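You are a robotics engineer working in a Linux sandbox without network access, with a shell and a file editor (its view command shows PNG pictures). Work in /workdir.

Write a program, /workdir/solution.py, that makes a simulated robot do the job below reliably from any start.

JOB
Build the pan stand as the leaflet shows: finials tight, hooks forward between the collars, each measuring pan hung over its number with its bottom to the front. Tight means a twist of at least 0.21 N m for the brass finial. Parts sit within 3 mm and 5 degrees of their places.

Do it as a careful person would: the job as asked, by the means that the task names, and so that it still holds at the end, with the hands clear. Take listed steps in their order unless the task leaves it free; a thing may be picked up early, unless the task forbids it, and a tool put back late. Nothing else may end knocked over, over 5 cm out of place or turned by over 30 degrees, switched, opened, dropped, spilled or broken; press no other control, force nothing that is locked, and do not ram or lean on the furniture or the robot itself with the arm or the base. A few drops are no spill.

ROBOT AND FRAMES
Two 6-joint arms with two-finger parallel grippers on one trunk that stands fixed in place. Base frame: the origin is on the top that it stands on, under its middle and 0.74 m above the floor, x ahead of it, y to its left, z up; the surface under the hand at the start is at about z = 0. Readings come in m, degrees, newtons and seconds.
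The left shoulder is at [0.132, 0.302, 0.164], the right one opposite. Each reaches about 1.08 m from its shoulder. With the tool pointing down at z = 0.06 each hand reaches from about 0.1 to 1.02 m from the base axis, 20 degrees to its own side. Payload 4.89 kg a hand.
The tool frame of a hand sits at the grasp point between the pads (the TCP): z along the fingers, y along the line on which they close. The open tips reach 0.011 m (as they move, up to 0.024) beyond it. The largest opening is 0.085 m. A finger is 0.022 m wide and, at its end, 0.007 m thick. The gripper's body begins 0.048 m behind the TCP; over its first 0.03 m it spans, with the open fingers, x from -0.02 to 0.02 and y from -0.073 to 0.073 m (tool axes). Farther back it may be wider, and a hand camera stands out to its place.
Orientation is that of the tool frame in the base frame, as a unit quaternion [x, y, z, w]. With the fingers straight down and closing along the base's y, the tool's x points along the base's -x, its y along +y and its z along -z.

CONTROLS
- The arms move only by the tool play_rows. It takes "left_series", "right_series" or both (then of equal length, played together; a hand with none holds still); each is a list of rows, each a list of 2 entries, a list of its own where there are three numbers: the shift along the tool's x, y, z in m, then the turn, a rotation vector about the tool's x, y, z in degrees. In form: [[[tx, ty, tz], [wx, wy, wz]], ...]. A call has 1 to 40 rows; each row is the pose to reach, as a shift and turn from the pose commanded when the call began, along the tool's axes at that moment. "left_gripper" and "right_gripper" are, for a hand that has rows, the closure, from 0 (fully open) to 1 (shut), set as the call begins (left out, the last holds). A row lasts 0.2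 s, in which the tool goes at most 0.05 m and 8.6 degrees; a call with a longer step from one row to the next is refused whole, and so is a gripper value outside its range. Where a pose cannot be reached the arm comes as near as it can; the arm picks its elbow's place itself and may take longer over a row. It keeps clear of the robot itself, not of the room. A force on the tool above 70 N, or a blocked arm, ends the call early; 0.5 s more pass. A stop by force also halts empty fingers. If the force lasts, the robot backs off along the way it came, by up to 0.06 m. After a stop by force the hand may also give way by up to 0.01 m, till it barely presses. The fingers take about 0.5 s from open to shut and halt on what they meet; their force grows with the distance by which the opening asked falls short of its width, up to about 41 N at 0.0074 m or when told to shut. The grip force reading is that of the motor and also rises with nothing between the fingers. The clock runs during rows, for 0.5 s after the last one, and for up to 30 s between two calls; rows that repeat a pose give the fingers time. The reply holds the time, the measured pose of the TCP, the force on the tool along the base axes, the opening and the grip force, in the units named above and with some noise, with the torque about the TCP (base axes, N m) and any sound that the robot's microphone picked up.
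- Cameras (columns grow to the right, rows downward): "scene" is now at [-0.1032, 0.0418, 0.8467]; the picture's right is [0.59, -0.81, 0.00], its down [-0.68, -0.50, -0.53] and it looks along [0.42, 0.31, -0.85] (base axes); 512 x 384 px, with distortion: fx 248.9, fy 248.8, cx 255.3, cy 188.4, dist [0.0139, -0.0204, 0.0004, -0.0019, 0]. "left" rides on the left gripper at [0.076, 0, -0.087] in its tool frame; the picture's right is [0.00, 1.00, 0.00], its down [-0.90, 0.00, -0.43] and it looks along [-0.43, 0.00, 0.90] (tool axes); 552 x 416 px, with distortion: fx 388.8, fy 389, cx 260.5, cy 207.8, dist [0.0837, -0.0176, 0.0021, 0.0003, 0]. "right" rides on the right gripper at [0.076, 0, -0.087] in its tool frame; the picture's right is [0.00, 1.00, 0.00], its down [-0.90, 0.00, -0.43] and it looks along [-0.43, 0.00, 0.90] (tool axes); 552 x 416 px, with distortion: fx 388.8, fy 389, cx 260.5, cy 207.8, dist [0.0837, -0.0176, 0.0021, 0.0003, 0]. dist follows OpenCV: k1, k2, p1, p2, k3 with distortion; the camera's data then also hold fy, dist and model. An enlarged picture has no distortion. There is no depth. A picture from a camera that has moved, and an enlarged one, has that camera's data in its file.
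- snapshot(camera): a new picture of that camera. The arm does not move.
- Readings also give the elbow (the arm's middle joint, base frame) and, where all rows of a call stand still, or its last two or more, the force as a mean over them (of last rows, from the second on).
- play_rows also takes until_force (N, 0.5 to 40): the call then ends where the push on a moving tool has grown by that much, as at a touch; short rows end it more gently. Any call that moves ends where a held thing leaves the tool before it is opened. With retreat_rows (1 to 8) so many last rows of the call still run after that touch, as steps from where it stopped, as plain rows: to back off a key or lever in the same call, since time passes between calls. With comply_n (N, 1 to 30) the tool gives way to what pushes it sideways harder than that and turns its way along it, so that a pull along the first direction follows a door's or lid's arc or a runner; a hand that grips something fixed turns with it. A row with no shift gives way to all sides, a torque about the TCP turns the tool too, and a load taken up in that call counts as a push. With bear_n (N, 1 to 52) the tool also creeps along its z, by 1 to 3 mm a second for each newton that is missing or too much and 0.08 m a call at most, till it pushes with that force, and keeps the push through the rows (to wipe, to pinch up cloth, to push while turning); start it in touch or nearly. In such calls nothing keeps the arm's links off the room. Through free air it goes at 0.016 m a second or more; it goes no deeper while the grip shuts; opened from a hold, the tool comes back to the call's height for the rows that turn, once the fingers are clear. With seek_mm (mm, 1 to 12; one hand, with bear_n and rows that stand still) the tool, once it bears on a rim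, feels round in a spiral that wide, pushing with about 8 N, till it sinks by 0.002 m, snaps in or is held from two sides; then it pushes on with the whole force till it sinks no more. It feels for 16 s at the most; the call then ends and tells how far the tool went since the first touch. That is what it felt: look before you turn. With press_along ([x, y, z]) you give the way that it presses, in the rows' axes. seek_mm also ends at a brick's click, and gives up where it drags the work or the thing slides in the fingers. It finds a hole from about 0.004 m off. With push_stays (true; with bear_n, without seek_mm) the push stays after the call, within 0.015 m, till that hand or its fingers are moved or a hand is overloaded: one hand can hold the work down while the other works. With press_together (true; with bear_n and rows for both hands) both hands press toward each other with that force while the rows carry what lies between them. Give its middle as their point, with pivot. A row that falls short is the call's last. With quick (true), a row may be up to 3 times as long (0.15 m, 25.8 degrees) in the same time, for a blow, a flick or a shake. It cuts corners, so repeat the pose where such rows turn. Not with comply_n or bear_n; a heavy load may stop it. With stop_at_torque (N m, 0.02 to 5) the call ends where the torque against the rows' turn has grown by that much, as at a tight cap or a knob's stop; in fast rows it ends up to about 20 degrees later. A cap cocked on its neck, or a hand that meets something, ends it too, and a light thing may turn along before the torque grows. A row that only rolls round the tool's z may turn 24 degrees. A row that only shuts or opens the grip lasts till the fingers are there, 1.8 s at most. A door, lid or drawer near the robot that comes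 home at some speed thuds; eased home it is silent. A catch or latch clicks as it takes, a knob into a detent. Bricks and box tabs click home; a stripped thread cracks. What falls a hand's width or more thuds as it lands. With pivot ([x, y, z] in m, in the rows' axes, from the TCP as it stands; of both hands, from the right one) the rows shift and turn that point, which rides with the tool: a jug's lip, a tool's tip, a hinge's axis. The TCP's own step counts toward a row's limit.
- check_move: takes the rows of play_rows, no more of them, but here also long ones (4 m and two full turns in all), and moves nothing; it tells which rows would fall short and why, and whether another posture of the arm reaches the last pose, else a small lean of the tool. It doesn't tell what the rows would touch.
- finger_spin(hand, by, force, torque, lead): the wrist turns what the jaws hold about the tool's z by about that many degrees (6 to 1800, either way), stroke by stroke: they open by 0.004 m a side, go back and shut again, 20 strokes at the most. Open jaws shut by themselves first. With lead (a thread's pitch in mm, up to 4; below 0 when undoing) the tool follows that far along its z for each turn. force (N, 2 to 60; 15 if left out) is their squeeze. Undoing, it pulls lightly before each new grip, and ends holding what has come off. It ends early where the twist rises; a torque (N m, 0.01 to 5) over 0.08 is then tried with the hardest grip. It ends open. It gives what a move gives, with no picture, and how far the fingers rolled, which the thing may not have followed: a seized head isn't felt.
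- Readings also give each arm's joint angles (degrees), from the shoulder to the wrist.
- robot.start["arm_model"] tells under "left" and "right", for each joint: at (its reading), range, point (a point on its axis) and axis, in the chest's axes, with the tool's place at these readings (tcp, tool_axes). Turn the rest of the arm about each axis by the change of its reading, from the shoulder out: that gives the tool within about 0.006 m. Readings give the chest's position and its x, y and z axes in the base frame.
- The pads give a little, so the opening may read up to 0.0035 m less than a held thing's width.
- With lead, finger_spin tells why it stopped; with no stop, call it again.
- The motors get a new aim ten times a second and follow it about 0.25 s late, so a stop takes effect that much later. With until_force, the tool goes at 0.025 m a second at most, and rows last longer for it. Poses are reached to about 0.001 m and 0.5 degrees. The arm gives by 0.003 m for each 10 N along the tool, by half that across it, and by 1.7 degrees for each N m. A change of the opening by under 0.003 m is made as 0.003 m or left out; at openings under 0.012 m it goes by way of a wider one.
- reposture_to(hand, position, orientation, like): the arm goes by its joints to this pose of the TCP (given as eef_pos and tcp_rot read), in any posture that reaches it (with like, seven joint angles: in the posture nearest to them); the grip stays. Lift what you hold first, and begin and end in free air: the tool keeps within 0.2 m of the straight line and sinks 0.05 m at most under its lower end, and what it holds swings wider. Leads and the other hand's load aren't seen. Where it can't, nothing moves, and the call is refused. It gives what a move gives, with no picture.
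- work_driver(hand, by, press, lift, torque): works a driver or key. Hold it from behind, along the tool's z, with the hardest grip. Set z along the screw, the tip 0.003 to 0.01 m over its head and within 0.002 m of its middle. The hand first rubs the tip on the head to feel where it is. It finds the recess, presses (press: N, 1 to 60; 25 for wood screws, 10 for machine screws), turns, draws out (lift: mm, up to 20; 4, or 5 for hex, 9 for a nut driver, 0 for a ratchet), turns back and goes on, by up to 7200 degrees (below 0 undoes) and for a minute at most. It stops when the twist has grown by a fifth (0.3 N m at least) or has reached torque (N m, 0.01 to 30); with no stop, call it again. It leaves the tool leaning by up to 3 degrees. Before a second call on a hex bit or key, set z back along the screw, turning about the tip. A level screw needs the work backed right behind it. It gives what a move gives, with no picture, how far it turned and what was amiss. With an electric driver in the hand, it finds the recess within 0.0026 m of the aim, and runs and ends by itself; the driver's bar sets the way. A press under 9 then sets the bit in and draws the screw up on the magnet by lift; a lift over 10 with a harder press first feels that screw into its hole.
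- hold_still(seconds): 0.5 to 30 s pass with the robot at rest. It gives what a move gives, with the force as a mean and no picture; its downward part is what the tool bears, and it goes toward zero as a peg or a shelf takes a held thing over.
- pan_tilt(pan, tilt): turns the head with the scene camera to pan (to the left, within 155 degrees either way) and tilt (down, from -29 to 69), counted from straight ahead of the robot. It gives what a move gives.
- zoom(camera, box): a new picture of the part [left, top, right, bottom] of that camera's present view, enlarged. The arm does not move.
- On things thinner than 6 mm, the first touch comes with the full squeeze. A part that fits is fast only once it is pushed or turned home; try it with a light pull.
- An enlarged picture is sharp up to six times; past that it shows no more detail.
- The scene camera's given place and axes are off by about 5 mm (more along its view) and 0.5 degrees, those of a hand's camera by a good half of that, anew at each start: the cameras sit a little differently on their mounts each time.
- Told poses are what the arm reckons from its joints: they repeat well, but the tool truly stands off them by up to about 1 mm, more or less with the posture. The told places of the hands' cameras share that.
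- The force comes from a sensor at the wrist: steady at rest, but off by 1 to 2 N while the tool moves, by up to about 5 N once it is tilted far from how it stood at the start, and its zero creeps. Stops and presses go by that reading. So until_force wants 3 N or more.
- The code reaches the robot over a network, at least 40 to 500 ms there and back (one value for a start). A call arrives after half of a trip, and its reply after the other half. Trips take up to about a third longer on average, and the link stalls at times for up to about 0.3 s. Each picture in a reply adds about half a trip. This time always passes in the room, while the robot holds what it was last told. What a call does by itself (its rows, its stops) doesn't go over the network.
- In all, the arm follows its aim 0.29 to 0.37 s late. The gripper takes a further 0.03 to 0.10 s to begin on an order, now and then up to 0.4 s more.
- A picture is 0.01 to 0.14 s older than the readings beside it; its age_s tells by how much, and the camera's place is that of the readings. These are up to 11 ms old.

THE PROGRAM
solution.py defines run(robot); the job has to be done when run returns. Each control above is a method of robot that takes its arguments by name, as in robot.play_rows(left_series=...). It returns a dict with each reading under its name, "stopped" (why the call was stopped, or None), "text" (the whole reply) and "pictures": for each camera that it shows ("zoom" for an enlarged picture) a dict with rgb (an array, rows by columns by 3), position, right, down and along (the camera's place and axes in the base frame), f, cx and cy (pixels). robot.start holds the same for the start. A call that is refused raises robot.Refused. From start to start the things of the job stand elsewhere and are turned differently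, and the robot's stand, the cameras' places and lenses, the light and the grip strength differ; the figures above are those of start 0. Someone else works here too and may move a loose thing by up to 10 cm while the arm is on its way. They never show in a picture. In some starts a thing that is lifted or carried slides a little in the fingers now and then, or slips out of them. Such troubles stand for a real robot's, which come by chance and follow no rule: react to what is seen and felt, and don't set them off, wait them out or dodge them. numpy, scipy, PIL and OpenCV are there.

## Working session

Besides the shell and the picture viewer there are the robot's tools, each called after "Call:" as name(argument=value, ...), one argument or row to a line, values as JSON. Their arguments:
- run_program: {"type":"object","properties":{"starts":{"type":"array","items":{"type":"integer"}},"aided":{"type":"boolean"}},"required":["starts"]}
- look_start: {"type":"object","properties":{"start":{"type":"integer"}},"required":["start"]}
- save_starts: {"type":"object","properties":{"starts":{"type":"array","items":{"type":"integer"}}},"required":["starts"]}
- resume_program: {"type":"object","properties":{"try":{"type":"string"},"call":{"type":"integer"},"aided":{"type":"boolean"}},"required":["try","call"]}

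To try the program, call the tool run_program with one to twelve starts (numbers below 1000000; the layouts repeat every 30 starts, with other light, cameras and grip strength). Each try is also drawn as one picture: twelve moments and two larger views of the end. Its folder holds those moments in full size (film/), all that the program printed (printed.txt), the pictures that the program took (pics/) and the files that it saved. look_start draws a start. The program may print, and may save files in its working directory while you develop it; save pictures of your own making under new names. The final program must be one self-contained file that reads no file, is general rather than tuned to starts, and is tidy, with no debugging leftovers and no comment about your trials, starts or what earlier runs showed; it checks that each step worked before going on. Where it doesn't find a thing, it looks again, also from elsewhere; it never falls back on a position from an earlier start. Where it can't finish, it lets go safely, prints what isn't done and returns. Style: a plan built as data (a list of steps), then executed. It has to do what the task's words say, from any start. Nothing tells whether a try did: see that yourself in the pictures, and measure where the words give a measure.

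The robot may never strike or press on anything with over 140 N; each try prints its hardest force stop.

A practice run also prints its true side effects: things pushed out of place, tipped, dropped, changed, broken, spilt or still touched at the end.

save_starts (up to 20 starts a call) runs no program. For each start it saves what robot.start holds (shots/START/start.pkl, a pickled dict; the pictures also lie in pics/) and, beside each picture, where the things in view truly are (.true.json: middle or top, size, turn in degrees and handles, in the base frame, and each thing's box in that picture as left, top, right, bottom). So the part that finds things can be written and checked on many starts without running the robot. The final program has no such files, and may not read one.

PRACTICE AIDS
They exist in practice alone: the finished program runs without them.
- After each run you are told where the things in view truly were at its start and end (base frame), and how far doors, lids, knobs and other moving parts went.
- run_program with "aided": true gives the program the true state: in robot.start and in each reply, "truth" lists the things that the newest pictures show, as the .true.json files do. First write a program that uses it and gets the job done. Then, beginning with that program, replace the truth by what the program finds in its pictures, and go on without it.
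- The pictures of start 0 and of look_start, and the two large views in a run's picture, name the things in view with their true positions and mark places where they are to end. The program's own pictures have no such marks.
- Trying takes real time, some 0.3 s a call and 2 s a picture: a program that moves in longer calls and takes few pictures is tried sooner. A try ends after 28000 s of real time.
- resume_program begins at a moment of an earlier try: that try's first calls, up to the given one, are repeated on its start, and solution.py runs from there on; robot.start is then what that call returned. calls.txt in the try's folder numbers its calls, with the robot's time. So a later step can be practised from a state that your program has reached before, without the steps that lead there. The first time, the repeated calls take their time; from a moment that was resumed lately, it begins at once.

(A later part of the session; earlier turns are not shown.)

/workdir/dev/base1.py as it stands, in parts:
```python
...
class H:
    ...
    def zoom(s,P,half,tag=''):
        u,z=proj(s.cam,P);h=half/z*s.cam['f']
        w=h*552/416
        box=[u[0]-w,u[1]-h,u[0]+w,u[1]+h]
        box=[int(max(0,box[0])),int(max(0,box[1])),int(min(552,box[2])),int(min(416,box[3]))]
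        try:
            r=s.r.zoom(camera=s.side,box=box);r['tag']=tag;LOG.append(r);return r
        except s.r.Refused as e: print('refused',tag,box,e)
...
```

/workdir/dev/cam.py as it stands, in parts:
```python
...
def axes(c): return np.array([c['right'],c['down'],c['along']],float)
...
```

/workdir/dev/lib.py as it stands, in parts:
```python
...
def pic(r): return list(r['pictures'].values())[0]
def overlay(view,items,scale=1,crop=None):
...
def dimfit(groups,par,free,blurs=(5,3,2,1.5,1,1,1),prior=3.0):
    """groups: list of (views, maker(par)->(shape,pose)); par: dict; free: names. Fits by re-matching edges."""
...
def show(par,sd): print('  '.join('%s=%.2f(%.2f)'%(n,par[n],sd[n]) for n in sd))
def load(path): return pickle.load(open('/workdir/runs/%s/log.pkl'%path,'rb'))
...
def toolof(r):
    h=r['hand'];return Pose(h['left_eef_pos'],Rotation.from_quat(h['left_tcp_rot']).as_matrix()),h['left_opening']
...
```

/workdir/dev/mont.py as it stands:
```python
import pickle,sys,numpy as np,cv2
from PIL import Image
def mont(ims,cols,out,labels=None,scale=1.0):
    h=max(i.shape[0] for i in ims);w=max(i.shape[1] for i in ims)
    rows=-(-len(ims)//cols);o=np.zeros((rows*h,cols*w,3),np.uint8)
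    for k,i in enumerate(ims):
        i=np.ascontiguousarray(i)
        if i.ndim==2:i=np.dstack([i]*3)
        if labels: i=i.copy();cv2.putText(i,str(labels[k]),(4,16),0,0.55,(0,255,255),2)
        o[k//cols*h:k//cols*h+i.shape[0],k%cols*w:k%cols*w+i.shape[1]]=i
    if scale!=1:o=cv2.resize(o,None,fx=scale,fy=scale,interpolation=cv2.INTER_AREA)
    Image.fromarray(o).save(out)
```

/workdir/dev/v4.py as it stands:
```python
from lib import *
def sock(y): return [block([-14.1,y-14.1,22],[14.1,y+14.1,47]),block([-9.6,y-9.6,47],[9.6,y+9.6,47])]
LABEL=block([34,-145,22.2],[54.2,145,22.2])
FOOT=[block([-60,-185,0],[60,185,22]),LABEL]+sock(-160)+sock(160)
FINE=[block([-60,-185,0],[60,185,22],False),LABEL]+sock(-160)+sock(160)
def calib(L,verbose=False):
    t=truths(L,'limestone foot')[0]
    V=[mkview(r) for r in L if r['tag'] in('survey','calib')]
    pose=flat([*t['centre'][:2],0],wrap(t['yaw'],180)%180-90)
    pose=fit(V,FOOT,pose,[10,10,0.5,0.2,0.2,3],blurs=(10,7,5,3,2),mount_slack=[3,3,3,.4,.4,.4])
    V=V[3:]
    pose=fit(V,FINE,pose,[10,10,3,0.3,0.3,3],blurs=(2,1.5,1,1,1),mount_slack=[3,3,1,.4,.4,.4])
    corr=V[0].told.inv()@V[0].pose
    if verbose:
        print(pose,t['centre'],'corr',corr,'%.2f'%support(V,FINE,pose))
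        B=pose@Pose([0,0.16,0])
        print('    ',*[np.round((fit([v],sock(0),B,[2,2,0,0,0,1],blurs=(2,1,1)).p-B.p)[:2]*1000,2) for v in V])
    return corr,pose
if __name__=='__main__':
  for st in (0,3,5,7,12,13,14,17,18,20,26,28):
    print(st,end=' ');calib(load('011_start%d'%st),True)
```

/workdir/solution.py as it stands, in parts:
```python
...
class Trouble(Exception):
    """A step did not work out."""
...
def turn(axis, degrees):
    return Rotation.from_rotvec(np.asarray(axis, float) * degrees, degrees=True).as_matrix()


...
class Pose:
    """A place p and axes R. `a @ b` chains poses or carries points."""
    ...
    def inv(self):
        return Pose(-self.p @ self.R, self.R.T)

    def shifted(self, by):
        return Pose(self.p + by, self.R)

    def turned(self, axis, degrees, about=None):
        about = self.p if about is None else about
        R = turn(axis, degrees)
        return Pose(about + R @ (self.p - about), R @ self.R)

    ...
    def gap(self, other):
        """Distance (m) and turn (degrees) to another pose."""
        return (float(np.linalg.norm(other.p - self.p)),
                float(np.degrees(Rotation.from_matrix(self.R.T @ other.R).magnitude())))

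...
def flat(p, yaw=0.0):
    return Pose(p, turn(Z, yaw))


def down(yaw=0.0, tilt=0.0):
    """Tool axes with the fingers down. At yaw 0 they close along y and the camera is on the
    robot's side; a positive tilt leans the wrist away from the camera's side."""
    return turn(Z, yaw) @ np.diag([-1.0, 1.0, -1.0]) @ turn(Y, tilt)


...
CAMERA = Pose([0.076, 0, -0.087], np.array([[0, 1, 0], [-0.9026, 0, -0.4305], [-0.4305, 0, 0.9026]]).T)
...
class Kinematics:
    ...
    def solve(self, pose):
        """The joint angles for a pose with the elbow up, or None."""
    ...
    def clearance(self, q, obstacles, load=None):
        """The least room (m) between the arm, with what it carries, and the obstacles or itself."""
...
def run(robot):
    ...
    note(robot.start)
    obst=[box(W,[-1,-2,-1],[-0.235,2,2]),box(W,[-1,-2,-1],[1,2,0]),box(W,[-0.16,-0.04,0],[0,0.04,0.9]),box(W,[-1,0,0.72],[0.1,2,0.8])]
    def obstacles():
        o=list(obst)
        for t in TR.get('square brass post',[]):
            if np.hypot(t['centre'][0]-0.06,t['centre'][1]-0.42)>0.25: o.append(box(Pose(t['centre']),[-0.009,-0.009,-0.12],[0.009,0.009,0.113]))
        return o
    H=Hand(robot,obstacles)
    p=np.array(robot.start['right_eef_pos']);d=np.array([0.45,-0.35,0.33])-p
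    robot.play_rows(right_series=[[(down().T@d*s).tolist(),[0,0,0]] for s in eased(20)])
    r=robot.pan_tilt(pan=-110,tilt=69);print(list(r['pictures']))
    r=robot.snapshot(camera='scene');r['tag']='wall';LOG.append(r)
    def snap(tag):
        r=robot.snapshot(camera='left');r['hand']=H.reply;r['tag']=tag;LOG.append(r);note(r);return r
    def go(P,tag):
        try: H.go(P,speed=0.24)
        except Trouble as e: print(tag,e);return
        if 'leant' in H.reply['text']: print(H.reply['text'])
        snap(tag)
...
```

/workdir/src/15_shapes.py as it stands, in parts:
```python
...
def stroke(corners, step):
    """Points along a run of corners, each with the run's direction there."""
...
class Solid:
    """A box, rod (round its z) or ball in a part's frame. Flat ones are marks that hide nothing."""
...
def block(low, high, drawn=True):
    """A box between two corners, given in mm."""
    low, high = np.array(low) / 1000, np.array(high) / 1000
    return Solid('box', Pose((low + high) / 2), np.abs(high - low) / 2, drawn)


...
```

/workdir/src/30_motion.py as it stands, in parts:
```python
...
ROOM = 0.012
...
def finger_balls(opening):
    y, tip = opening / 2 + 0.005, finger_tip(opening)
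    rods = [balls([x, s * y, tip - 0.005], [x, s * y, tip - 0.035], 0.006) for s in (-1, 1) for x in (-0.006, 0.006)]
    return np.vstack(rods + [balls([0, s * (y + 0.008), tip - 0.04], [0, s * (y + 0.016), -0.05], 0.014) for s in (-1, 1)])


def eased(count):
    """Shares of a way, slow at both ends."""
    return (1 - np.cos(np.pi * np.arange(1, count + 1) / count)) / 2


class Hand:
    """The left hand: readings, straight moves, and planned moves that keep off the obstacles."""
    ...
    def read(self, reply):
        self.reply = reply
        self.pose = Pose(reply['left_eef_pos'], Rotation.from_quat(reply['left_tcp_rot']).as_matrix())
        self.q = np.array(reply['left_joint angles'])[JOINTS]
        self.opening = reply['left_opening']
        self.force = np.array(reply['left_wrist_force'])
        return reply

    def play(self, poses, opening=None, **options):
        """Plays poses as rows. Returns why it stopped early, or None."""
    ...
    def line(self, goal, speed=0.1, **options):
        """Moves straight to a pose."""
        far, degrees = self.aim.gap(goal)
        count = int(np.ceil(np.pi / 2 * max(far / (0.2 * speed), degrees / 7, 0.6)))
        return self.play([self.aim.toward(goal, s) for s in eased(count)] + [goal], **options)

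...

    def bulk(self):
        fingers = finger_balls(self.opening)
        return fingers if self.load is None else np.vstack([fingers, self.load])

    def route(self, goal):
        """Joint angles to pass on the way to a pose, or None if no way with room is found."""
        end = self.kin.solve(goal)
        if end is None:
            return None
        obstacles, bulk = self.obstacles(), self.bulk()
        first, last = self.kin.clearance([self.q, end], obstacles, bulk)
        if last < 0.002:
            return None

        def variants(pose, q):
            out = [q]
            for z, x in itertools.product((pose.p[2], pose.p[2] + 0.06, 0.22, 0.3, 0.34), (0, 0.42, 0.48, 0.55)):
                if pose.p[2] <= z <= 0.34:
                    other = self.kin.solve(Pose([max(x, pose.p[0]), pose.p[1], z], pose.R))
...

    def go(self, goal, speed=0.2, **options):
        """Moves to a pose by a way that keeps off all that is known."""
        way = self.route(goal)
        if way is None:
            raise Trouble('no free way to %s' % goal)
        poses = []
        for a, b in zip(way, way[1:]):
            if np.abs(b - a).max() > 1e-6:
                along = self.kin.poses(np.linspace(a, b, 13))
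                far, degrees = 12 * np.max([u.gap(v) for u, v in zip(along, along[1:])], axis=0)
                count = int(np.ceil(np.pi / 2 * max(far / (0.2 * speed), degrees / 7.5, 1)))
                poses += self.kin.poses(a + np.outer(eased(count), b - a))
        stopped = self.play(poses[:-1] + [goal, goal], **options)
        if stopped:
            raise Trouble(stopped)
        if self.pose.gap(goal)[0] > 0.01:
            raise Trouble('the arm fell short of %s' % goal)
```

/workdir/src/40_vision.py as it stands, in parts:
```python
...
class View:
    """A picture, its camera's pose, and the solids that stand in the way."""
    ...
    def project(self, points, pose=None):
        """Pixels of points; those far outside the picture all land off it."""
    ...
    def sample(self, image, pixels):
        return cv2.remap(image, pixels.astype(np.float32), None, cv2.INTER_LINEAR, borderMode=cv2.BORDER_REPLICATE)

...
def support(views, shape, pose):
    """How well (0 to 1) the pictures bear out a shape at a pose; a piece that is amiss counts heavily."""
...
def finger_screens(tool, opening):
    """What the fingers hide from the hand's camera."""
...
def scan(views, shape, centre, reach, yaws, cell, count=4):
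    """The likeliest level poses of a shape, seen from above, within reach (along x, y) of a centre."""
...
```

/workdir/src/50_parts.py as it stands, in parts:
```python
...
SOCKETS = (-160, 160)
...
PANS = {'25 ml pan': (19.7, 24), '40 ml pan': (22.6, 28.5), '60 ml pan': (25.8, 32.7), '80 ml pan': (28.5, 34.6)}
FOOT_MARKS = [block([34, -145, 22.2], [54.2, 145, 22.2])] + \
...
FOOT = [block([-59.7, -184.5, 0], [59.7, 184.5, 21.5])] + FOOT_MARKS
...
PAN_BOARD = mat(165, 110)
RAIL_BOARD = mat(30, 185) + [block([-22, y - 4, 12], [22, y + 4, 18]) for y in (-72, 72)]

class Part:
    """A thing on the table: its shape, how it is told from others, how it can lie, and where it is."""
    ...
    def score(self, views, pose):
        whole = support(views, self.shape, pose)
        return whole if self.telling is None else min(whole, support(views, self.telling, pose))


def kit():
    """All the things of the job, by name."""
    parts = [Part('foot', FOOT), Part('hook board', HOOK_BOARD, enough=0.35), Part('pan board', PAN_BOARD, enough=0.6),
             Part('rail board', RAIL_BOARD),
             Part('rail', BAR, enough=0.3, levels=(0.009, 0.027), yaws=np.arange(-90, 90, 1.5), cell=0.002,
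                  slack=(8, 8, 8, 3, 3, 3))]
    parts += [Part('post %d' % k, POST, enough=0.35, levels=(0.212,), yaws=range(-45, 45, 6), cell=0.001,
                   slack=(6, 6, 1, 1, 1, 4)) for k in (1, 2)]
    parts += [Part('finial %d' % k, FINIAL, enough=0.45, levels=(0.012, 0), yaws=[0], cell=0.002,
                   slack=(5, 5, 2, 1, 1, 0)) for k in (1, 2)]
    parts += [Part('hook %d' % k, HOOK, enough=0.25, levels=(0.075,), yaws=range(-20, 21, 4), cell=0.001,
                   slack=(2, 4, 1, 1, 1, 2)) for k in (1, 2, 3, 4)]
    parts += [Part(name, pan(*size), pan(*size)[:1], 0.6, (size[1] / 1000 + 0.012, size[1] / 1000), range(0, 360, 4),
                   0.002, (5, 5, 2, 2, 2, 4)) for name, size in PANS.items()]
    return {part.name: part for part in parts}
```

```bash
cd /workdir; sed -i 's/block(\[-22, y - 4, 12\], \[22, y + 4, 18\])/block([-25, y - 5, 12], [25, y + 5, 18])/' src/50_parts.py
cat > src/60_bench.py <<'E'


# ---------------------------------------------------------------- knowing where things are

def camera_over(point, distance, lean=0.0, side=0.0, roll=0.0):
    """The tool pose whose camera looks at a point from above, leaning toward a side (degrees from +x)."""
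    camera = Pose(point + distance * Z, turn(Z, roll) @ np.array([Y, X, -Z]).T)
    return camera.turned(turn(Z, side) @ Y, lean, point) @ CAMERA.inv()


class Bench:
    """The hand, its camera, and all that is known about the things on the table."""

    def __init__(self, robot):
        self.robot, self.parts = robot, kit()
        self.foot, self.rail = self.parts['foot'], self.parts['rail']
        self.fixtures = [block([-900, -2000, -900], [900, 2000, 0]), block([-160, -40, 0], [0, 40, 900]),
                         block([-900, 0, 720], [100, 2000, 800]), block([200, -900, 0], [900, -240, 900])]
        self.wall = self.held = self.grip = None
        self.hand = Hand(robot, self.obstacles)
        self.correction = Pose()
        self.mount = self.hand.pose.inv() @ View(robot.start['pictures']['left']).told

    def obstacles(self, but=()):
        placed = [part for part in self.parts.values() if part.pose is not None and part not in (self.held, *but)]
        return self.fixtures + [solid for part in placed for solid in part.solids()]

    def room(self, tool, opening, but=(), load=None):
        """The room round the arm at a pose. The fingers and their load may come closer than the rest."""
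        q = self.hand.kin.solve(tool)
        if q is None:
            return -1.0
        close = finger_balls(opening) if load is None else np.vstack([finger_balls(opening), load])
        return float(self.hand.kin.clearance(q, self.obstacles(but), close - [0, 0, 0, ROOM])[0])

    def look(self, at=None):
        """A picture from the hand's camera, enlarged round some points if they are given."""
        if at is None:
            picture = self.robot.snapshot(camera='left')['pictures']['left']
        else:
            plain = View(self.robot.start['pictures']['left'])
            pixels = plain.project(at, self.hand.pose @ self.mount @ self.correction)
            low, high = pixels.min(0), pixels.max(0)
            half = plain.size / 2 * np.clip(((high - low + 24) / plain.size).max(), 0.25, 0.98)
            middle = np.clip((low + high) / 2, half, plain.size - half)
            picture = self.robot.zoom(camera='left', box=np.r_[middle - half, middle + half].round().tolist())['pictures']['zoom']
        view = View(picture, self.correction)
        view.tool = view.told @ self.mount.inv()
        view.screens = finger_screens(view.tool, self.hand.opening)
        return view

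    def look_from(self, tools):
        """A picture from the first of some tool poses that the arm can get to, or None."""
        for tool in tools:
            if self.room(tool, self.hand.opening) > ROOM and self.hand.route(tool):
                self.hand.go(tool)
                return self.look()
        return None

    def look_at(self, point, distance, roll=0.0):
        """A picture of a place, from as nearly above as the arm can get, or None."""
        leans = [(0, 0)] + list(itertools.product((15, 28, 42), (0, -45, -90, 45, 90, 180)))
        return self.look_from(camera_over(np.array(point, float), distance, *lean, roll) for lean in leans)

    def refit(self, part, views, pose=None, blurs=(8, 5, 3, 2, 1.2, 1, 1)):
        """Brings a part's pose up to date if the pictures show it about there."""
        pose = fit(views, part.shape, pose or part.pose, part.slack, blurs)
        if part.score(views, pose) < part.enough:
            return False
        part.pose = pose
        return True

    def spot(self, part, views, centre, reach):
        """Searches pictures for a part within reach of a place."""
        twins = [other.pose.p for other in self.parts.values()
                 if other.shape is part.shape and other is not part and other.pose is not None]
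        guesses = [guess for z in part.levels
                   for guess in scan(views, part.shape, [*centre[:2], z], reach, part.yaws, part.cell)]
        poses = [fit(views, part.shape, guess, part.slack, (4, 2.5, 1.5, 1, 1)) for guess in guesses]
        poses = [pose for pose in poses if all(np.linalg.norm(pose.p - twin) > 0.012 for twin in twins)]
        scores = [part.score(views, pose) for pose in poses]
        if not poses or max(scores) < part.enough:
            return False
        part.pose = poses[int(np.argmax(scores))]
        return True

    def search(self, part, centre=None, reach=0.15):
        """Looks for a part round a place (its last one if none is given), from one side after another."""
        centre = np.array([*(part.pose.p if centre is None else centre)[:2], part.levels[0]])
        distance = 0.42 - part.levels[0] if part.cell > 0.001 else 0.2
        for offset in ((0.04, 0, 0), (0.12, 0, 0), (0.02, 0.11, 0), (0.02, -0.11, 0), (-0.06, 0, 0)):
            view = self.look_at(centre + np.array(offset) * distance / 0.4, distance)
            if view and self.spot(part, [view], centre, reach):
                return view
        raise Trouble('the %s is not to be seen' % part.name)

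    def park_right_arm(self):
        start = self.robot.start
        here = Pose(start['right_eef_pos'], Rotation.from_quat(start['right_tcp_rot']).as_matrix())
        way = ([0.45, -0.36, 0.33] - here.p) @ here.R
        reply = self.robot.play_rows(right_series=[[(way * s).tolist(), [0, 0, 0]] for s in eased(24)])
        if reply['right_eef_pos'][1] > -0.33:
            raise Trouble('the right arm is still in the way')

    def find_wall(self):
        """The wall behind the robot meets the table in a dark line."""
        xs, ys = np.arange(-0.42, -0.16, 0.002), np.arange(-0.55, -0.1, 0.005)
        grid = np.stack([*np.meshgrid(xs, ys, indexing='ij'), np.zeros((len(xs), len(ys)))], -1)
        for pan in (-110, -125, -95):
            self.robot.pan_tilt(pan=pan, tilt=69)
            view = View(self.robot.snapshot(camera='scene')['pictures']['scene'])
            shade = np.median(view.sample(view.rgb, view.project(grid)).mean(2), axis=1)
            dip = 1 - shade[7:-7] / np.minimum(shade[:-14], shade[14:])
            if dip.max() > 0.1:
                self.wall = xs[7 + dip.argmax()] + 0.004
                self.fixtures.append(block([-900, -2000, 0], [self.wall * 1000, 2000, 2000]))
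                return
        raise Trouble('the wall behind the arm is not to be seen')

    def survey(self):
        """Finds the boards and the foot, and on the boards the parts."""
        parts, x = self.parts, self.wall + 0.63
        views = [view for view in (self.look_at([x, y, 0], 0.42) for y in (0.4, 0.14)) if view]
        self.find(parts['hook board'], views, [x, 0.12], 0.2)
        board = parts['hook board'].pose
        for k, y in enumerate((0.05, -0.05), 1):
            parts['post %d' % k].pose = board @ Pose([-0.1, y, 0.212])
        for k, y in enumerate((-0.072, -0.024, 0.024, 0.072), 1):
            parts['hook %d' % k].pose = board @ Pose([0, y, 0.075])
        for k, y in enumerate((-0.05, 0.05), 1):
            self.find(parts['finial %d' % k], views, board @ [0.095, y, 0], 0.05)
        views += [view for view in (self.look_at(p, 0.42) for p in ([x + 0.1, 0.5, 0], [x, 0.8, 0])) if view]
        self.find(self.foot, views, [x - 0.08, 0.47], (0.16, 0.22))
        self.find(self.rail, views, [x + 0.08, 0.5], (0.15, 0.22))
        self.find(parts['rail board'], views, [x + 0.08, self.foot.pose.p[1]], (0.1, 0.12))
        self.find(parts['pan board'], views, [x, 0.82], 0.2)
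        board = parts['pan board'].pose
        self.fixtures.append(block([-900, 580, 0], [board.p[0] * 1000 - 220, 2000, 280]))
        for name in PANS:
            self.find(parts[name], views, board.p, (0.22, 0.18))

    def find(self, part, views, centre, reach):
        if not self.spot(part, views, centre, reach):
            self.search(part, centre, np.add(reach, 0.08))

    def calibrate(self):
        """Learns how the camera really sits on the hand, from pictures of a socket with the hand rolled."""
        for y in (-0.16, 0.16, -0.16):
            place = self.foot.pose @ [0.05, 0.62 * y, 0]
            place[0] = max(place[0], self.wall + 0.6)
            stances = [(0.25, -10), (0.25, 110), (0.15, 140), (0.15, 30), (0.15, -80), (0.25, -130)]
            views = [self.look_from(Pose(place + (z + up) * Z + out * X, down(yaw)) for up in (0, 0.05) for out in (0, 0.05))
                     for z, yaw in stances]
            views = [view for view in views if view]
            if len(views) < 4:
                continue
            pose = fit(views, FOOT, self.foot.pose, [8, 8, 1, 0.2, 0.2, 3], (12, 9, 6, 4, 3, 2), [3, 3, 5, 0.4, 0.4, 0.4])
            pose = fit(views, FOOT_MARKS, Pose([*pose.p[:2], 0], pose.R), [3, 3, 0, 0.2, 0.2, 1], (3, 2, 1.2, 1, 1),
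                       [3, 3, 3, 0.4, 0.4, 0.4])
            if min(support([view], FOOT_MARKS, pose) for view in views) > 0.4:
                self.correction, self.foot.pose = views[0].told.inv() @ views[0].pose, pose
                return
            self.search(self.foot)
        raise Trouble('the pictures of the foot do not agree')
E
cat > src/70_handling.py <<'E'


# ---------------------------------------------------------------- taking and carrying

HOVER = 0.06


def backed(tool, by):
    return tool @ Pose(-by * Z)


class Handler(Bench):
    """Takes parts up, carries them and lets them go."""

    def choose(self, part, grips, opening, goals=(), but=()):
        """Of some tool poses in a part's frame, the first with ample room to take it and to bring it to its goals."""
        def room(grip):
            tool = part.pose @ grip
            rooms = [self.room(tool, opening, [part]), self.room(backed(tool, HOVER), opening)]
            if min(rooms) > 0:
                rooms += [self.room(goal @ grip, opening, [part, *but]) for goal in goals]
            return min(rooms + [0.016])

        rooms = [room(grip) for grip in grips]
        for k in np.argsort(-np.array(rooms), kind='stable')[:6]:
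            if rooms[k] > 0.003 and self.hand.route(backed(part.pose @ grips[k], HOVER), opening):
                return grips[k]
        return None

    def reach(self, part, grips, opening, goals=(), but=()):
        """Brings the open fingers round a part, looking on the way whether it is still there."""
        hand = self.hand
        for _ in range(5):
            grip = self.choose(part, grips(part), opening, goals, but)
            if grip is None:
                raise Trouble('no room to take the %s' % part.name)
            hand.go(backed(part.pose @ grip, HOVER), opening=opening)
            before, views = part.pose, [self.look()]
            if not self.refit(part, views):
                if not self.spot(part, views, part.pose.p, 0.02):
                    self.search(part)
                continue
            if part.pose.gap(before)[0] > 0.008:
                continue
            hand.line(backed(part.pose @ grip, 0.03))
            views.append(self.look())
            if self.refit(part, views[1:], blurs=(5, 3, 2, 1)) and self.refit(part, views, blurs=(2, 1.2, 1, 1)):
                tool = part.pose @ grip
                hand.line(backed(tool, 0.025), 0.05)
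                hand.line(tool, 0.03, until_force=6)
                if hand.pose.gap(tool)[0] < 0.003:
                    return grip
            hand.line(backed(hand.aim, HOVER))
        raise Trouble('the fingers did not get round the %s' % part.name)

    def take(self, part, grips, width, spare, goals=(), but=(), lift=0.05):
        """Takes a part and lifts it; afterwards self.grip is its pose in the hand."""
        hand = self.hand
        for _ in range(3):
            self.reach(part, grips, width + spare, goals, but)
            if -0.0035 < hand.grip(0) - width < 0.002:
                self.hold(part, hand.pose.inv() @ part.pose)
                self.grip.p[1] = 0
                hand.line(hand.aim.shifted(lift * Z), 0.04)
                return
            hand.grip(width + spare)
            hand.line(backed(hand.aim, HOVER))
        raise Trouble('the %s would not be gripped' % part.name)

    def hold(self, part, grip):
        self.held, self.grip = part, grip
        self.hand.load = np.vstack([solid.bulk() for solid in part.solids(grip)])

    def let_go(self, opening, back=HOVER):
        hand = self.hand
        if self.held:
            self.held.pose = hand.pose @ self.grip
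        self.held = self.grip = hand.load = None
        hand.grip(opening)
        hand.line(backed(hand.aim, back), 0.06)

    def inspect(self, view, slack, blurs=(12, 8, 5, 3, 2, 1.2, 1, 1), views=()):
        """Measures how the held part sits in the fingers, and returns where it is."""
        part, views = self.held, [view, *views]
        pose = view.tool @ fit_held(views, part.shape, self.grip, slack, blurs)
        if part.score(views, pose) < part.enough:
            raise Trouble('the %s is not in the fingers as it should be' % part.name)
        self.hold(part, view.tool.inv() @ pose)
        return pose


def fit_held(views, shape, grip, slack, blurs):
    """Like fit, for a held shape, with the slack along and about the tool's axes."""
    return grip.turned(Z, 0) and views[0].tool.inv() @ fit(views, [s.placed(grip) for s in shape], views[0].tool, slack, blurs) @ grip
E
python3 - <<'E'
m=open('/workdir/src/30_motion.py').read()
m=m.replace('''    def bulk(self):
        fingers = finger_balls(self.opening)
        return fingers if self.load is None else np.vstack([fingers, self.load])

    def route(self, goal):''','''    def route(self, goal, opening=None):''')
m=m.replace('''        obstacles, bulk = self.obstacles(), self.bulk()
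''','''        obstacles, bulk = self.obstacles(), finger_balls(self.opening if opening is None else opening)
        if self.load is not None:
            bulk = np.vstack([bulk, self.load])
''')
m=m.replace('''    def go(self, goal, speed=0.2, **options):''','''    def go(self, goal, speed=0.2, opening=None):''').replace("way = self.route(goal)\n","way = self.route(goal, opening)\n").replace("self.play(poses[:-1] + [goal, goal], **options)","self.play(poses[:-1] + [goal, goal], opening)")
open('/workdir/src/30_motion.py','w').write(m)
h=open('/workdir/src/70_handling.py').read()
h=h[:h.index("\n\ndef fit_held")].replace('''        part, views = self.held, [view, *views]
        pose = view.tool @ fit_held(views, part.shape, self.grip, slack, blurs)
''','''        part, view = self.held, views[0]
        pose = fit(views, [solid.placed(self.grip) for solid in part.shape], view.tool, slack, blurs) @ self.grip
''').replace("def inspect(self, view, slack, blurs=(12, 8, 5, 3, 2, 1.2, 1, 1), views=()):","def inspect(self, views, slack, blurs=(12, 8, 5, 3, 2, 1.2, 1, 1)):").replace('''sits in the fingers, and returns where it is."""''','''sits in the fingers (slack in the tool's axes) and returns where it is."""''')
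open('/workdir/src/70_handling.py','w').write(h)
E
cat > src/80_job.py <<'E'


# ---------------------------------------------------------------- the steps

def grips_from(points, yaws, tilts):
    return [Pose(point, down(yaw, tilt)) for tilt in tilts for yaw in yaws for point in points]


class Builder(Handler):

    def stand(self, foot):
        """The finished stand's posts and rail, on a foot."""
        solids = [block([-10, y - 10, 0], [10, y + 10, 245]) for y in SOCKETS] + [block([-10, -172, 222], [12, 172, 238])]
        return [solid.placed(foot) for solid in solids]

    def foot_room(self, foot, parts):
        """The least gap between the foot's slab and some parts."""
        rim = foot @ stroke([[0.06, 0.185, 0.01], [-0.06, 0.185, 0.01], [-0.06, -0.185, 0.01], [0.06, -0.185, 0.01],
                             [0.06, 0.185, 0.01]], 0.008)[:, :3]
        return min(solid.distance(rim + z * Z).min() for part in parts for solid in part.solids() for z in (0, 0.015))

    def choose_site(self):
        """Where the foot has to stand for the arm to get at all of the stand."""
        kin, here = self.hand.kin, self.foot.pose
        boards = [part for name, part in self.parts.items() if 'board' in name]
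        tools = [Pose([0, y, z], down(0)) for y in (-0.16, -0.1, 0, 0.1, 0.16) for z in (0.26, 0.3)]
        sweep = [kin.solve(Pose(kin.points[0] + turn(Z, a) @ [0.45, 0, 0.13], down(a))) for a in range(-40, 70, 6)]

        def merit(foot):
            q = [kin.solve(foot @ tool) for tool in tools]
            if any(angles is None for angles in q):
                return -1
            arm = min(kin.clearance(q, self.fixtures).min(), kin.clearance(sweep, self.stand(foot)).min())
            shift = max(np.linalg.norm((foot @ [0, y, 0] - here @ [0, y, 0]) * [1, 3, 0]) for y in (-0.16, 0.16))
            return min(arm, 0.03) + 2 * min(self.foot_room(foot, boards), 0.008) - 0.03 * shift

        self.site = here
        for scale in (2, 2, 1, 1, 0.5, 0.5):
            steps = itertools.product((0, 0.015, -0.015), (0, 0.006, -0.006), (0, 2, -2))
            self.site = max((flat(self.site.p + scale * np.array([x, y, 0]), self.site.yaw + scale * yaw)
                             for x, y, yaw in steps), key=merit)

    def slide_foot(self, free):
        """Draws the foot to its site by those of its sockets that are empty."""
        hand, foot = self.hand, self.foot
        for _ in range(5):
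            off = {y: np.linalg.norm((self.site @ [0, y, 0] - foot.pose @ [0, y, 0]) * [1, 0.5, 0]) for y in free}
            for y in sorted(free, key=lambda y: -off[y]):
                grips = grips_from([[0.002, y, 0.054]], [0], (30, 36, 24, 42))
                if off[y] > 0.006 and self.choose(foot, grips, 0.05):
                    break
            else:
                return
            self.reach(foot, lambda part: grips, 0.05)
            if abs(hand.grip(0) - 0.028) < 0.003:
                socket, other, way = foot.pose @ [0, y, 0], foot.pose @ [0, -y, 0], self.site @ [0, y, 0]
                way = (way - socket) * [1, 1, 0]
                before, after = socket - other, socket + way - other
                swing = np.degrees(np.arctan2(np.cross(before, after)[2], before @ after))
                self.held, self.grip = foot, hand.pose.inv() @ foot.pose
                hand.line(hand.aim.turned(Z, swing, socket).shifted(way), 0.04)
            self.let_go(0.05)
            view = self.look_at(foot.pose.p, 0.38)
            if not (view and self.refit(foot, [view], blurs=(20, 14, 8, 5, 3, 2, 1, 1))):
                self.search(foot)

    def set_post(self, name, y):
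        """Stands a post in the socket at y along the foot."""
        hand, post, foot = self.hand, self.parts[name], self.foot
        seat = Pose([0, y, 0.222])
        self.take(post, lambda part: grips_from([[0, 0, -0.013]], [0], (25, 31, 19, 37)), 0.016, 0.024,
                  [foot.pose @ seat, foot.pose @ seat.shifted(0.06 * Z)], lift=0.06)
        slack = [3, 0.3, 3, 0.3, 3, 0.3]
        self.inspect([self.look()], slack)
        hand.go(foot.pose @ seat.shifted(0.05 * Z) @ self.grip.inv(), 0.12)
        for height in (0.034, 0.031, 0.031):
            views = [self.look(), self.look(np.array([foot.pose @ [d, y + d, 0.047] for d in (-0.03, 0.03)]))]
            now = self.inspect(views, slack)
            for view in views:
                view.screens += post.solids(now)
            foot.pose = fit(views, FOOT_MARKS, foot.pose, [2, 2, 0, 0, 0, 0.5], (8, 5, 3, 2, 1.2, 1))
            goal = foot.pose @ seat.shifted(height * Z)
            print('  post off', goal.inv() @ now @ Pose([0, 0, -0.2]), 'grip', self.grip)
            hand.line(goal @ now.inv() @ hand.aim, 0.03)
        top = hand.aim
        print(hand.line(top.shifted(-0.036 * Z), 0.02, until_force=15), hand.reply['text'], top.p - hand.pose.p)
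        self.look()
        axis = (hand.aim.R.T @ -Z).tolist()
        hand.play([hand.aim] * 5, bear_n=30, press_along=axis)
        print(hand.reply['text'], top.p - hand.pose.p)
        self.let_go(0.04)
        view = self.look()
        print('post', foot.pose.inv() @ post.pose, self.refit(post, [view]), foot.pose.inv() @ post.pose)


def run(robot):
    builder = Builder(robot)
    plan = [('clearing the way', builder.park_right_arm),
            ('finding the wall', builder.find_wall),
            ('finding the parts', builder.survey),
            ('calibrating the camera', builder.calibrate),
            ('choosing a site', builder.choose_site),
            ('foot', builder.slide_foot, (-0.16, 0.16)),
            ('post 1', builder.set_post, 'post 1', -0.16),
            ('foot', builder.slide_foot, (0.16,)),
            ('post 2', builder.set_post, 'post 2', 0.16)]
    execute(builder, plan)
E
cat > dev/debug.py <<'E'


# ---- dev only
import pickle,time,traceback
np.set_printoptions(precision=4,suppress=True,linewidth=200)
LOG=[];STEP=[''];NCALL=[0];TRUTH={}
_fit,_score,_look=fit,Part.score,Bench.look
def _plain(shape): return [(s.kind,s.pose.p,s.pose.R,s.half,s.drawn) for s in shape]
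def look(self,at=None):
    v=_look(self,at);v.n=len(LOG)
    LOG.append(dict(step=STEP[0],call=NCALL[0],rgb=cv2.imencode('.png',v.rgb)[1],told=(v.told.p,v.told.R),pose=(v.pose.p,v.pose.R),tool=(v.tool.p,v.tool.R),f=v.f,centre=v.centre,dist=v.dist,opening=self.hand.opening,fits=[],held=self.held and self.held.name,grip=self.grip and (self.grip.p.copy(),self.grip.R),
      parts={n:(p.pose.p,p.pose.R) for n,p in self.parts.items() if p.pose is not None}))
    return v
Bench.look=look
def fit(views,shape,pose,*a,**k):
    out=_fit(views,shape,pose,*a,**k)
    for v in views:
        if hasattr(v,'n'): LOG[v.n]['fits'].append((_plain(shape),(pose.p,pose.R),(out.p,out.R),_plain(v.screens)))
    return out
_refit,_spot=Bench.refit,Bench.spot
def refit(self,part,views,pose=None,**k):
    before=pose or part.pose;S=[]
    def sc(s,vs,p): r=_score(s,vs,p);S.append((r,p));return r
    Part.score=sc;ok=_refit(self,part,views,pose,**k);Part.score=_score
    print('   refit',part.name,[v.n for v in views],'%.2f'%S[0][0],'' if ok else 'FAILED',before.inv()@S[0][1]);return ok
def spot(self,part,views,*a,**k):
    S=[]
    def sc(s,vs,p): r=_score(s,vs,p);S.append(r);return r
    Part.score=sc;ok=_spot(self,part,views,*a,**k);Part.score=_score
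    print('   spot',part.name,[v.n for v in views],np.round(sorted(S)[::-1][:3],2),part.pose if ok else 'FAILED');return ok
Bench.refit,Bench.spot=refit,spot
_inspect=Handler.inspect
def inspect(self,views,*a,**k):
    before=self.grip;S=[]
    def sc(s,vs,p): r=_score(s,vs,p);S.append(r);return r
    Part.score=sc
    try: return _inspect(self,views,*a,**k)
    finally:
        Part.score=_score;print('   inspect',[v.n for v in views],np.round(S,2),self.grip and before.inv()@self.grip)
Handler.inspect=inspect
class Spy:
    def __init__(s,r): s.r=r;s.start=r.start;s.Refused=r.Refused;s.clock=0
    def __getattr__(s,n):
        def call(**k):
            NCALL[0]+=1;r=getattr(s.r,n)(**k);s.clock=r.get('clock',s.clock)
            t=r['text'].split('clock')[0].strip() if n not in('snapshot','zoom') else ''
            if r.get('stopped') or n in('finger_spin',) or 'seek_mm' in k or any(w in r['text'] for w in('leant','out of reach','sound','heard','click','thud')): print('   #%d %s'%(NCALL[0],n),r.get('stopped'),'|',brief(r['text']))
            return r
        return call
def brief(t):
    return ' '.join(l for l in t.split('\n') if not l.startswith(('left_','right_','chest','head','clock')))[:400]
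_run=run
def run(robot):
    t0=time.time();spy=Spy(robot)
    try: _run(spy)
    except Exception: traceback.print_exc();print(traceback.format_exc())
    print('END clock %.0f real %.0f calls %d pics %d'%(spy.clock,time.time()-t0,NCALL[0],len(LOG)))
    pickle.dump(LOG,open('log.pkl','wb'))
def execute(b,plan):
    for name,step,*args in plan:
        STEP[0]=name;print('== %s #%d t=%.0f'%(name,NCALL[0],b.robot.clock))
        step(*args)
        if 'site' in name: print('   foot',b.foot.pose,'site',b.site,'wall',b.wall,'corr',b.correction)
E
cat > build.sh <<'E'
#!/bin/bash
cd /workdir; cat src/[0-9]*.py dev/debug.py $@ > solution.py; python3 -c "import ast;ast.parse(open('solution.py').read())"
E
chmod +x build.sh; ./build.sh; cat runs/011_start0/calls.txt | head -8
```

```text
1 4.9 s play_rows
2 7.9 s pan_tilt
3 8.2 s snapshot
4 12.4 s play_rows
5 12.7 s snapshot
6 16.6 s play_rows
7 16.9 s snapshot
8 20.9 s play_rows
```

Call:
run_program(
  starts=[0],
  aided=true,
)

```text
start 0: the program ran to its end; ended at 142 s after 56 calls; force stops 0; side effects: ps post1 is still touched; picture: runs/012_start0/film.png
truly, at the start (base frame, m): limestone foot middle [0.297, 0.41, 0.024], turned 93.0 degrees; square brass post middle [0.299, 0.012, 0.123], turned 91.0 degrees; square brass post middle [0.297, 0.112, 0.123], turned 91.0 degrees; collared brass rail middle [0.488, 0.47, 0.027], turned -92.0 degrees; saddle hook middle [0.414, -0.008, 0.049], turned 91.0 degrees; saddle hook middle [0.413, 0.04, 0.049], turned 91.0 degrees; saddle hook middle [0.412, 0.088, 0.049], turned 91.0 degrees; saddle hook middle [0.411, 0.136, 0.049], turned 91.0 degrees; large measuring pan middle [0.456, 0.7, 0.029], turned -90.0 degrees; brass finial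 middle [0.494, 0.015, 0.027], turned 91.0 degrees; brass finial middle [0.511, 0.099, 0.027], turned 2.0 degrees; rail board middle [0.474, 0.425, 0.009], turned 86.0 degrees; hook board middle [0.398, 0.063, 0.037], turned 91.0 degrees; pan board middle [0.375, 0.75, 0.006], turned 90.0 degrees
truly, at the end (base frame, m): limestone foot middle [0.36, 0.399, 0.024], turned 89.0 degrees; square brass post middle [0.299, 0.012, 0.123], turned 91.0 degrees; square brass post middle [0.297, 0.11, 0.183], turned 91.0 degrees; saddle hook middle [0.414, -0.008, 0.049], turned 91.0 degrees; saddle hook middle [0.412, 0.088, 0.049], turned 91.0 degrees; saddle hook middle [0.411, 0.136, 0.049], turned 91.0 degrees; hook board middle [0.398, 0.063, 0.037], turned 91.0 degrees; rail board middle [0.474, 0.425, 0.009], turned 86.0 degrees
  0.18 -0.15] deg site [363.2 398.5  -0. ] mm [-1.42  0.    0.  ] deg wall -0.2259999999999998 corr [ 0.7 -1.4  2.3] mm [ 0.    0.02 -0.14] deg
== foot #23 t=70
   refit foot [10] 0.85  [ 0.6  0.5 -0.5] mm [ 0.07 -0.09  0.12] deg
   refit foot [11] 0.86  [-0.  -0.2 -0.1] mm [-0.1   0.04  0.11] deg
   refit foot [10, 11] 0.84  [-0.1  0.1 -0.2] mm [ 0.01 -0.04 -0.02] deg
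   refit foot [12] 0.85  [-0.4 -0.3  1. ] mm [ 0.31 -0.19 -0.04] deg
   refit foot [13] 0.89  [-0.1 -0.3 -0.4] mm [-0.04 -0.15 -0.12] deg
   refit foot [14] 0.87  [ 0.3 -0.1 -0.2] mm [ 0.04 -0.19  0.01] deg
   refit foot [13, 14] 0.88  [-0.2 -0.  -0.3] mm [ 0.09 -0.22 -0.09] deg
   refit foot [15] 0.71  [1.1 2.5 0.8] mm [-0.5  -0.29  0.05] deg
== post 1 #47 t=124
   refit post 1 [16] 0.85  [-0.7  1.1 -1. ] mm [-0.53 -0.26 -0.09] deg
   refit post 1 [17] 0.69  [ 0.2 -0.1 -1.2] mm [0.67 0.04 0.12] deg
   refit post 1 [16, 17] 0.75  [-0.   0.  -0.3] mm [ 0.08 -0.   -0.01] deg
   inspect [18] [0.34] [0. 0. 0.] mm [0. 0. 0.] deg
Traceback (most recent call last):
  File "solution.py", line 1093, in run
    try: _run(spy)
         ~~~~^^^^^
  File "solution.py", line 1038, in run
    execute(builder, plan)
    ~~~~~~~^^^^^^^^^^^^^^^
  File "solution.py", line 1100, in execute
    step(*args)
    ~~~~^^^^^^^
  File "solution.py", line 1005, in set_post
    self.inspect([self.look()], slack)
    ~~~~~~~~~~~~^^^^^^^^^^^^^^^^^^^^^^
  File "solution.py", line 1075, in inspect
    try: return _inspect(self,views,*a,**k)
                ~~~~~~~~^^^^^^^^^^^^^^^^^^^
  File "solution.py", line 929, in inspect
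    raise Trouble('the %s is not in the fingers as it should be' % part.name)
<run_path>.Trouble: the post 1 is not in the fingers as it should be
Traceback (most recent call last):
  File "solution.py", line 1093, in run
    try: _run(spy)
         ~~~~^^^^^
  File "solution.py", line 1038, in run
    execute(builder, plan)
    ~~~~~~~^^^^^^^^^^^^^^^
  File "solution.py", line 1100, in execute
    step(*args)
    ~~~~^^^^^^^
  File "solution.py", line 1005, in set_post
    self.inspect([self.look()], slack)
    ~~~~~~~~~~~~^^^^^^^^^^^^^^^^^^^^^^
  File "solution.py", line 1075, in inspect
    try: return _inspect(self,views,*a,**k)
                ~~~~~~~~^^^^^^^^^^^^^^^^^^^
  File "solution.py", line 929, in inspect
    raise Trouble('the %s is not in the fingers as it should be' % part.name)
<run_path>.Trouble: the post 1 is not in the fingers as it should be

END clock 141 real 80 calls 56 pics 19
```

```bash
cd /workdir; cat >> dev/lib.py <<'E'
def unplain(L): return [Solid(k,Pose(p,R),h,d) for k,p,R,h,d in L]
def logview(e):
    rgb=cv2.imdecode(e['rgb'],1);R=e['told'][1]
    v=View(dict(rgb=rgb,position=e['told'][0],right=R[:,0],down=R[:,1],along=R[:,2],f=e['f'][0],fy=e['f'][1],cx=e['centre'][0],cy=e['centre'][1],dist=e['dist']))
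    v.pose=Pose(*e['pose']);v.tool=Pose(*e['tool']);v.screens=finger_screens(v.tool,e['opening']);return v
def rundir(s):
    return s if '_' in str(s) else sorted(os.path.basename(d) for d in glob.glob('/workdir/runs/*_start%s'%s))[-1]
E
cat > dev/show.py <<'E'
from lib import *
# usage: show.py start n n n...  (r suffix: raw; f: film frame)
L=load(rundir(sys.argv[1]));ims=[];lab=[]
for a in sys.argv[2:]:
    n=int(a.rstrip('r'));e=L[n];v=logview(e);im=v.rgb
    if not a.endswith('r'):
        for sh,p0,p1,scr in e['fits'][-2:]:
            v.screens=unplain(scr);v.rgb=im;im=overlay(v,[(unplain(sh),Pose(*p1))])
    ims.append(im);lab.append('%s %s'%(a,e['step']))
mont(ims,min(3,len(ims)),'/workdir/pics/a.png',lab)
E
cd dev; python3 show.py 0 16 17 18; head -30 ../runs/012_start0/printed.txt; wc -l ../src/*
```

```text
== clearing the way #0 t=0
== finding the wall #1 t=6
== finding the parts #3 t=9
   spot hook board [0, 1] [0.65 0.29 0.23] [397.2  60.5   2.5] mm [ 1.03  0.17 -0.  ] deg
   spot finial 1 [0, 1] [0.7  0.66 0.36] [496.6   7.1  -0.1] mm [-0.    0.05 -0.09] deg
   spot finial 2 [0, 1] [0.9  0.87 0.28] [513.9  94.9   0.2] mm [ 0.   -0.28 -0.1 ] deg
   spot foot [0, 1, 2, 3] [0.78 0.38 0.36] [295.2 406.8   1.9] mm [ 3.52  0.42 -0.08] deg
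   spot rail [0, 1, 2, 3] [0.53 0.53 0.48] [487.3 466.8  28.1] mm [-1.86  0.47 -0.  ] deg
   spot rail board [0, 1, 2, 3] [0.73 0.33 0.29] [473.  421.5   2.4] mm [-3.88  0.01 -0.08] deg
   spot pan board [0, 1, 2, 3] [0.82 0.69 0.67] [373.8 745.2   1.5] mm [-0.01  0.13  0.6 ] deg
   spot 25 ml pan [0, 1, 2, 3] [0.83 0.54 0.37] [329.2 696.5  37.9] mm [-179.8    -0.77    0.33] deg
   spot 40 ml pan [0, 1, 2, 3] [0.91 0.67 0.42] [487.  797.   41.5] mm [179.99  -0.54   0.48] deg
   spot 60 ml pan [0, 1, 2, 3] [0.89 0.86 0.39] [328.9 796.6  44.4] mm [-179.86   -1.38   -0.13] deg
   spot 80 ml pan [0, 1, 2, 3] [0.91 0.47 0.46] [487.3 697.   48.2] mm [179.99  -1.31   0.58] deg
== calibrating the camera #11 t=26
== choosing a site #23 t=70
   foot [295.7 407.5  -0. ] mm [ 3.58  0.18 -0.15] deg site [363.2 398.5  -0. ] mm [-1.42  0.    0.  ] deg wall -0.2259999999999998 corr [ 0.7 -1.4  2.3] mm [ 0.    0.02 -0.14] deg
== foot #23 t=70
   refit foot [10] 0.85  [ 0.6  0.5 -0.5] mm [ 0.07 -0.09  0.12] deg
   refit foot [11] 0.86  [-0.  -0.2 -0.1] mm [-0.1   0.04  0.11] deg
   refit foot [10, 11] 0.84  [-0.1  0.1 -0.2] mm [ 0.01 -0.04 -0.02] deg
   refit foot [12] 0.85  [-0.4 -0.3  1. ] mm [ 0.31 -0.19 -0.04] deg
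   refit foot [13] 0.89  [-0.1 -0.3 -0.4] mm [-0.04 -0.15 -0.12] deg
   refit foot [14] 0.87  [ 0.3 -0.1 -0.2] mm [ 0.04 -0.19  0.01] deg
   refit foot [13, 14] 0.88  [-0.2 -0.  -0.3] mm [ 0.09 -0.22 -0.09] deg
   refit foot [15] 0.71  [1.1 2.5 0.8] mm [-0.5  -0.29  0.05] deg
== post 1 #47 t=124
   refit post 1 [16] 0.85  [-0.7  1.1 -1. ] mm [-0.53 -0.26 -0.09] deg
   refit post 1 [17] 0.69  [ 0.2 -0.1 -1.2] mm [0.67 0.04 0.12] deg
   refit post 1 [16, 17] 0.75  [-0.   0.  -0.3] mm [ 0.08 -0.   -0.01] deg
   92 ../src/10_geometry.py
  114 ../src/15_shapes.py
   98 ../src/20_kinematics.py
  126 ../src/30_motion.py
  171 ../src/40_vision.py
   77 ../src/50_parts.py
  164 ../src/60_bench.py
   89 ../src/70_handling.py
  107 ../src/80_job.py
 1038 total
```

View /workdir/pics/a.png

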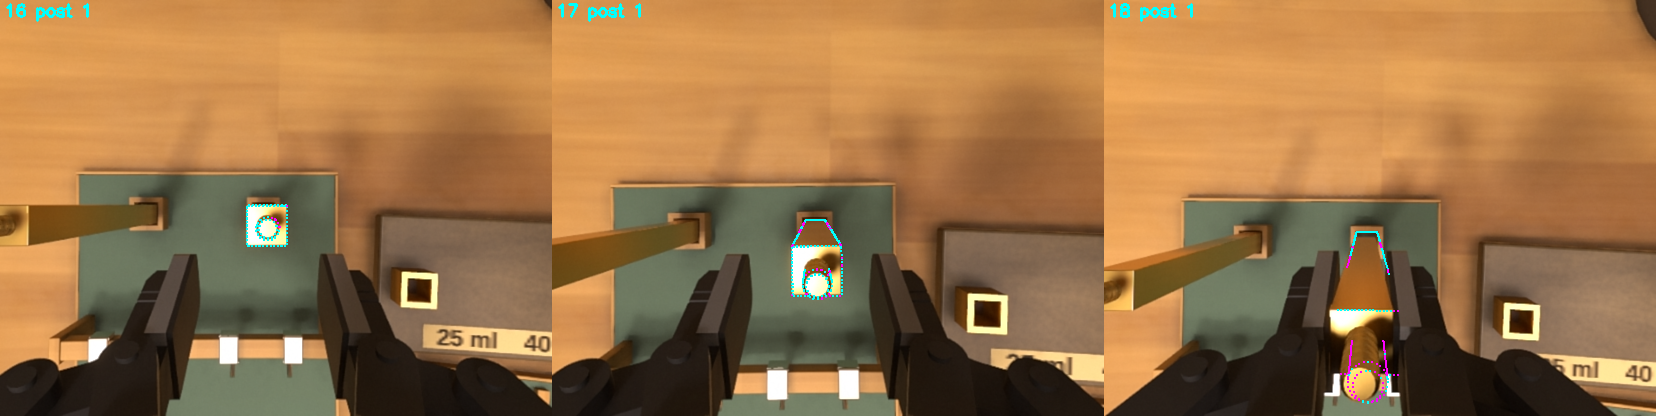

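```bash
cd /workdir; cat > dev/v11.py <<'E'
from lib import *
from v4 import calib
def fingers(p):
    y=p['y'];s=[block([-p['w'],k*y,p['tip']],[p['w'],k*(y+p['t']),p['tip']-p['l']]) for k in(-1,1)]
    return s,Pose([p['dx']/1000,p['dy']/1000,0],turn(Z,p['rz']))
ims=[]
for st in (0,3,5,7,12,13,14,17,18,20,26,28):
    L=load('011_start%d'%st);corr,_=calib(L);V=[]
    for r in L[1:10]:
        v=View(pic(r),corr);T,o=toolof(r);v.pose=T.inv()@v.pose;V.append(v)
    p=dict(y=42.65,w=11,tip=11,t=7,l=37.5,dx=0,dy=0,rz=0)
    p,sd=dimfit([(V,fingers)],p,['dx','dy'],blurs=(8,5,3,2));p,sd=dimfit([(V,fingers)],p,['dx','dy','rz','y','t','w'],blurs=(4,3,2,1.5,1));print(st,end=' ');show(p,sd)
    if st in(0,26): ims.append(overlay(V[2],[fingers(p)],3)[700:1248,:828]);ims.append(overlay(V[4],[fingers(p)],3)[700:1248,828:])
mont(ims,2,'/workdir/pics/a.png')
E
cd dev; python3 v11.py
```

```text
0 dx=-0.14(0.08)  dy=-1.08(0.04)  rz=-0.15(0.09)  y=42.49(0.04)  t=6.64(0.06)  w=11.35(0.06)
3 dx=-1.83(0.06)  dy=0.04(0.03)  rz=0.29(0.06)  y=43.66(0.03)  t=7.62(0.05)  w=12.39(0.04)
5 dx=-1.37(0.07)  dy=-0.44(0.03)  rz=0.48(0.07)  y=43.66(0.04)  t=6.29(0.06)  w=12.18(0.04)
7 dx=1.45(0.09)  dy=0.48(0.04)  rz=-0.75(0.10)  y=42.80(0.05)  t=7.22(0.06)  w=10.42(0.06)
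12 dx=1.47(0.10)  dy=-0.08(0.05)  rz=-2.05(0.11)  y=42.77(0.05)  t=5.74(0.06)  w=11.64(0.05)
13 dx=-1.14(0.08)  dy=-1.60(0.03)  rz=-1.65(0.08)  y=43.54(0.04)  t=5.47(0.06)  w=12.58(0.06)
14 dx=-0.78(0.08)  dy=-0.32(0.04)  rz=1.64(0.08)  y=42.91(0.04)  t=6.58(0.05)  w=11.79(0.04)
17 dx=0.93(0.08)  dy=1.50(0.04)  rz=0.04(0.08)  y=42.91(0.04)  t=6.95(0.06)  w=10.47(0.06)
18 dx=-0.35(0.07)  dy=0.11(0.03)  rz=0.93(0.07)  y=43.44(0.04)  t=7.57(0.04)  w=10.69(0.04)
20 dx=1.26(0.07)  dy=2.05(0.03)  rz=0.06(0.07)  y=43.13(0.03)  t=4.90(0.04)  w=12.30(0.04)
26 dx=0.75(0.10)  dy=0.26(0.04)  rz=1.65(0.11)  y=42.67(0.05)  t=6.01(0.06)  w=11.38(0.05)
28 dx=0.74(0.07)  dy=1.08(0.03)  rz=-0.03(0.07)  y=43.47(0.03)  t=5.06(0.05)  w=12.24(0.04)
```

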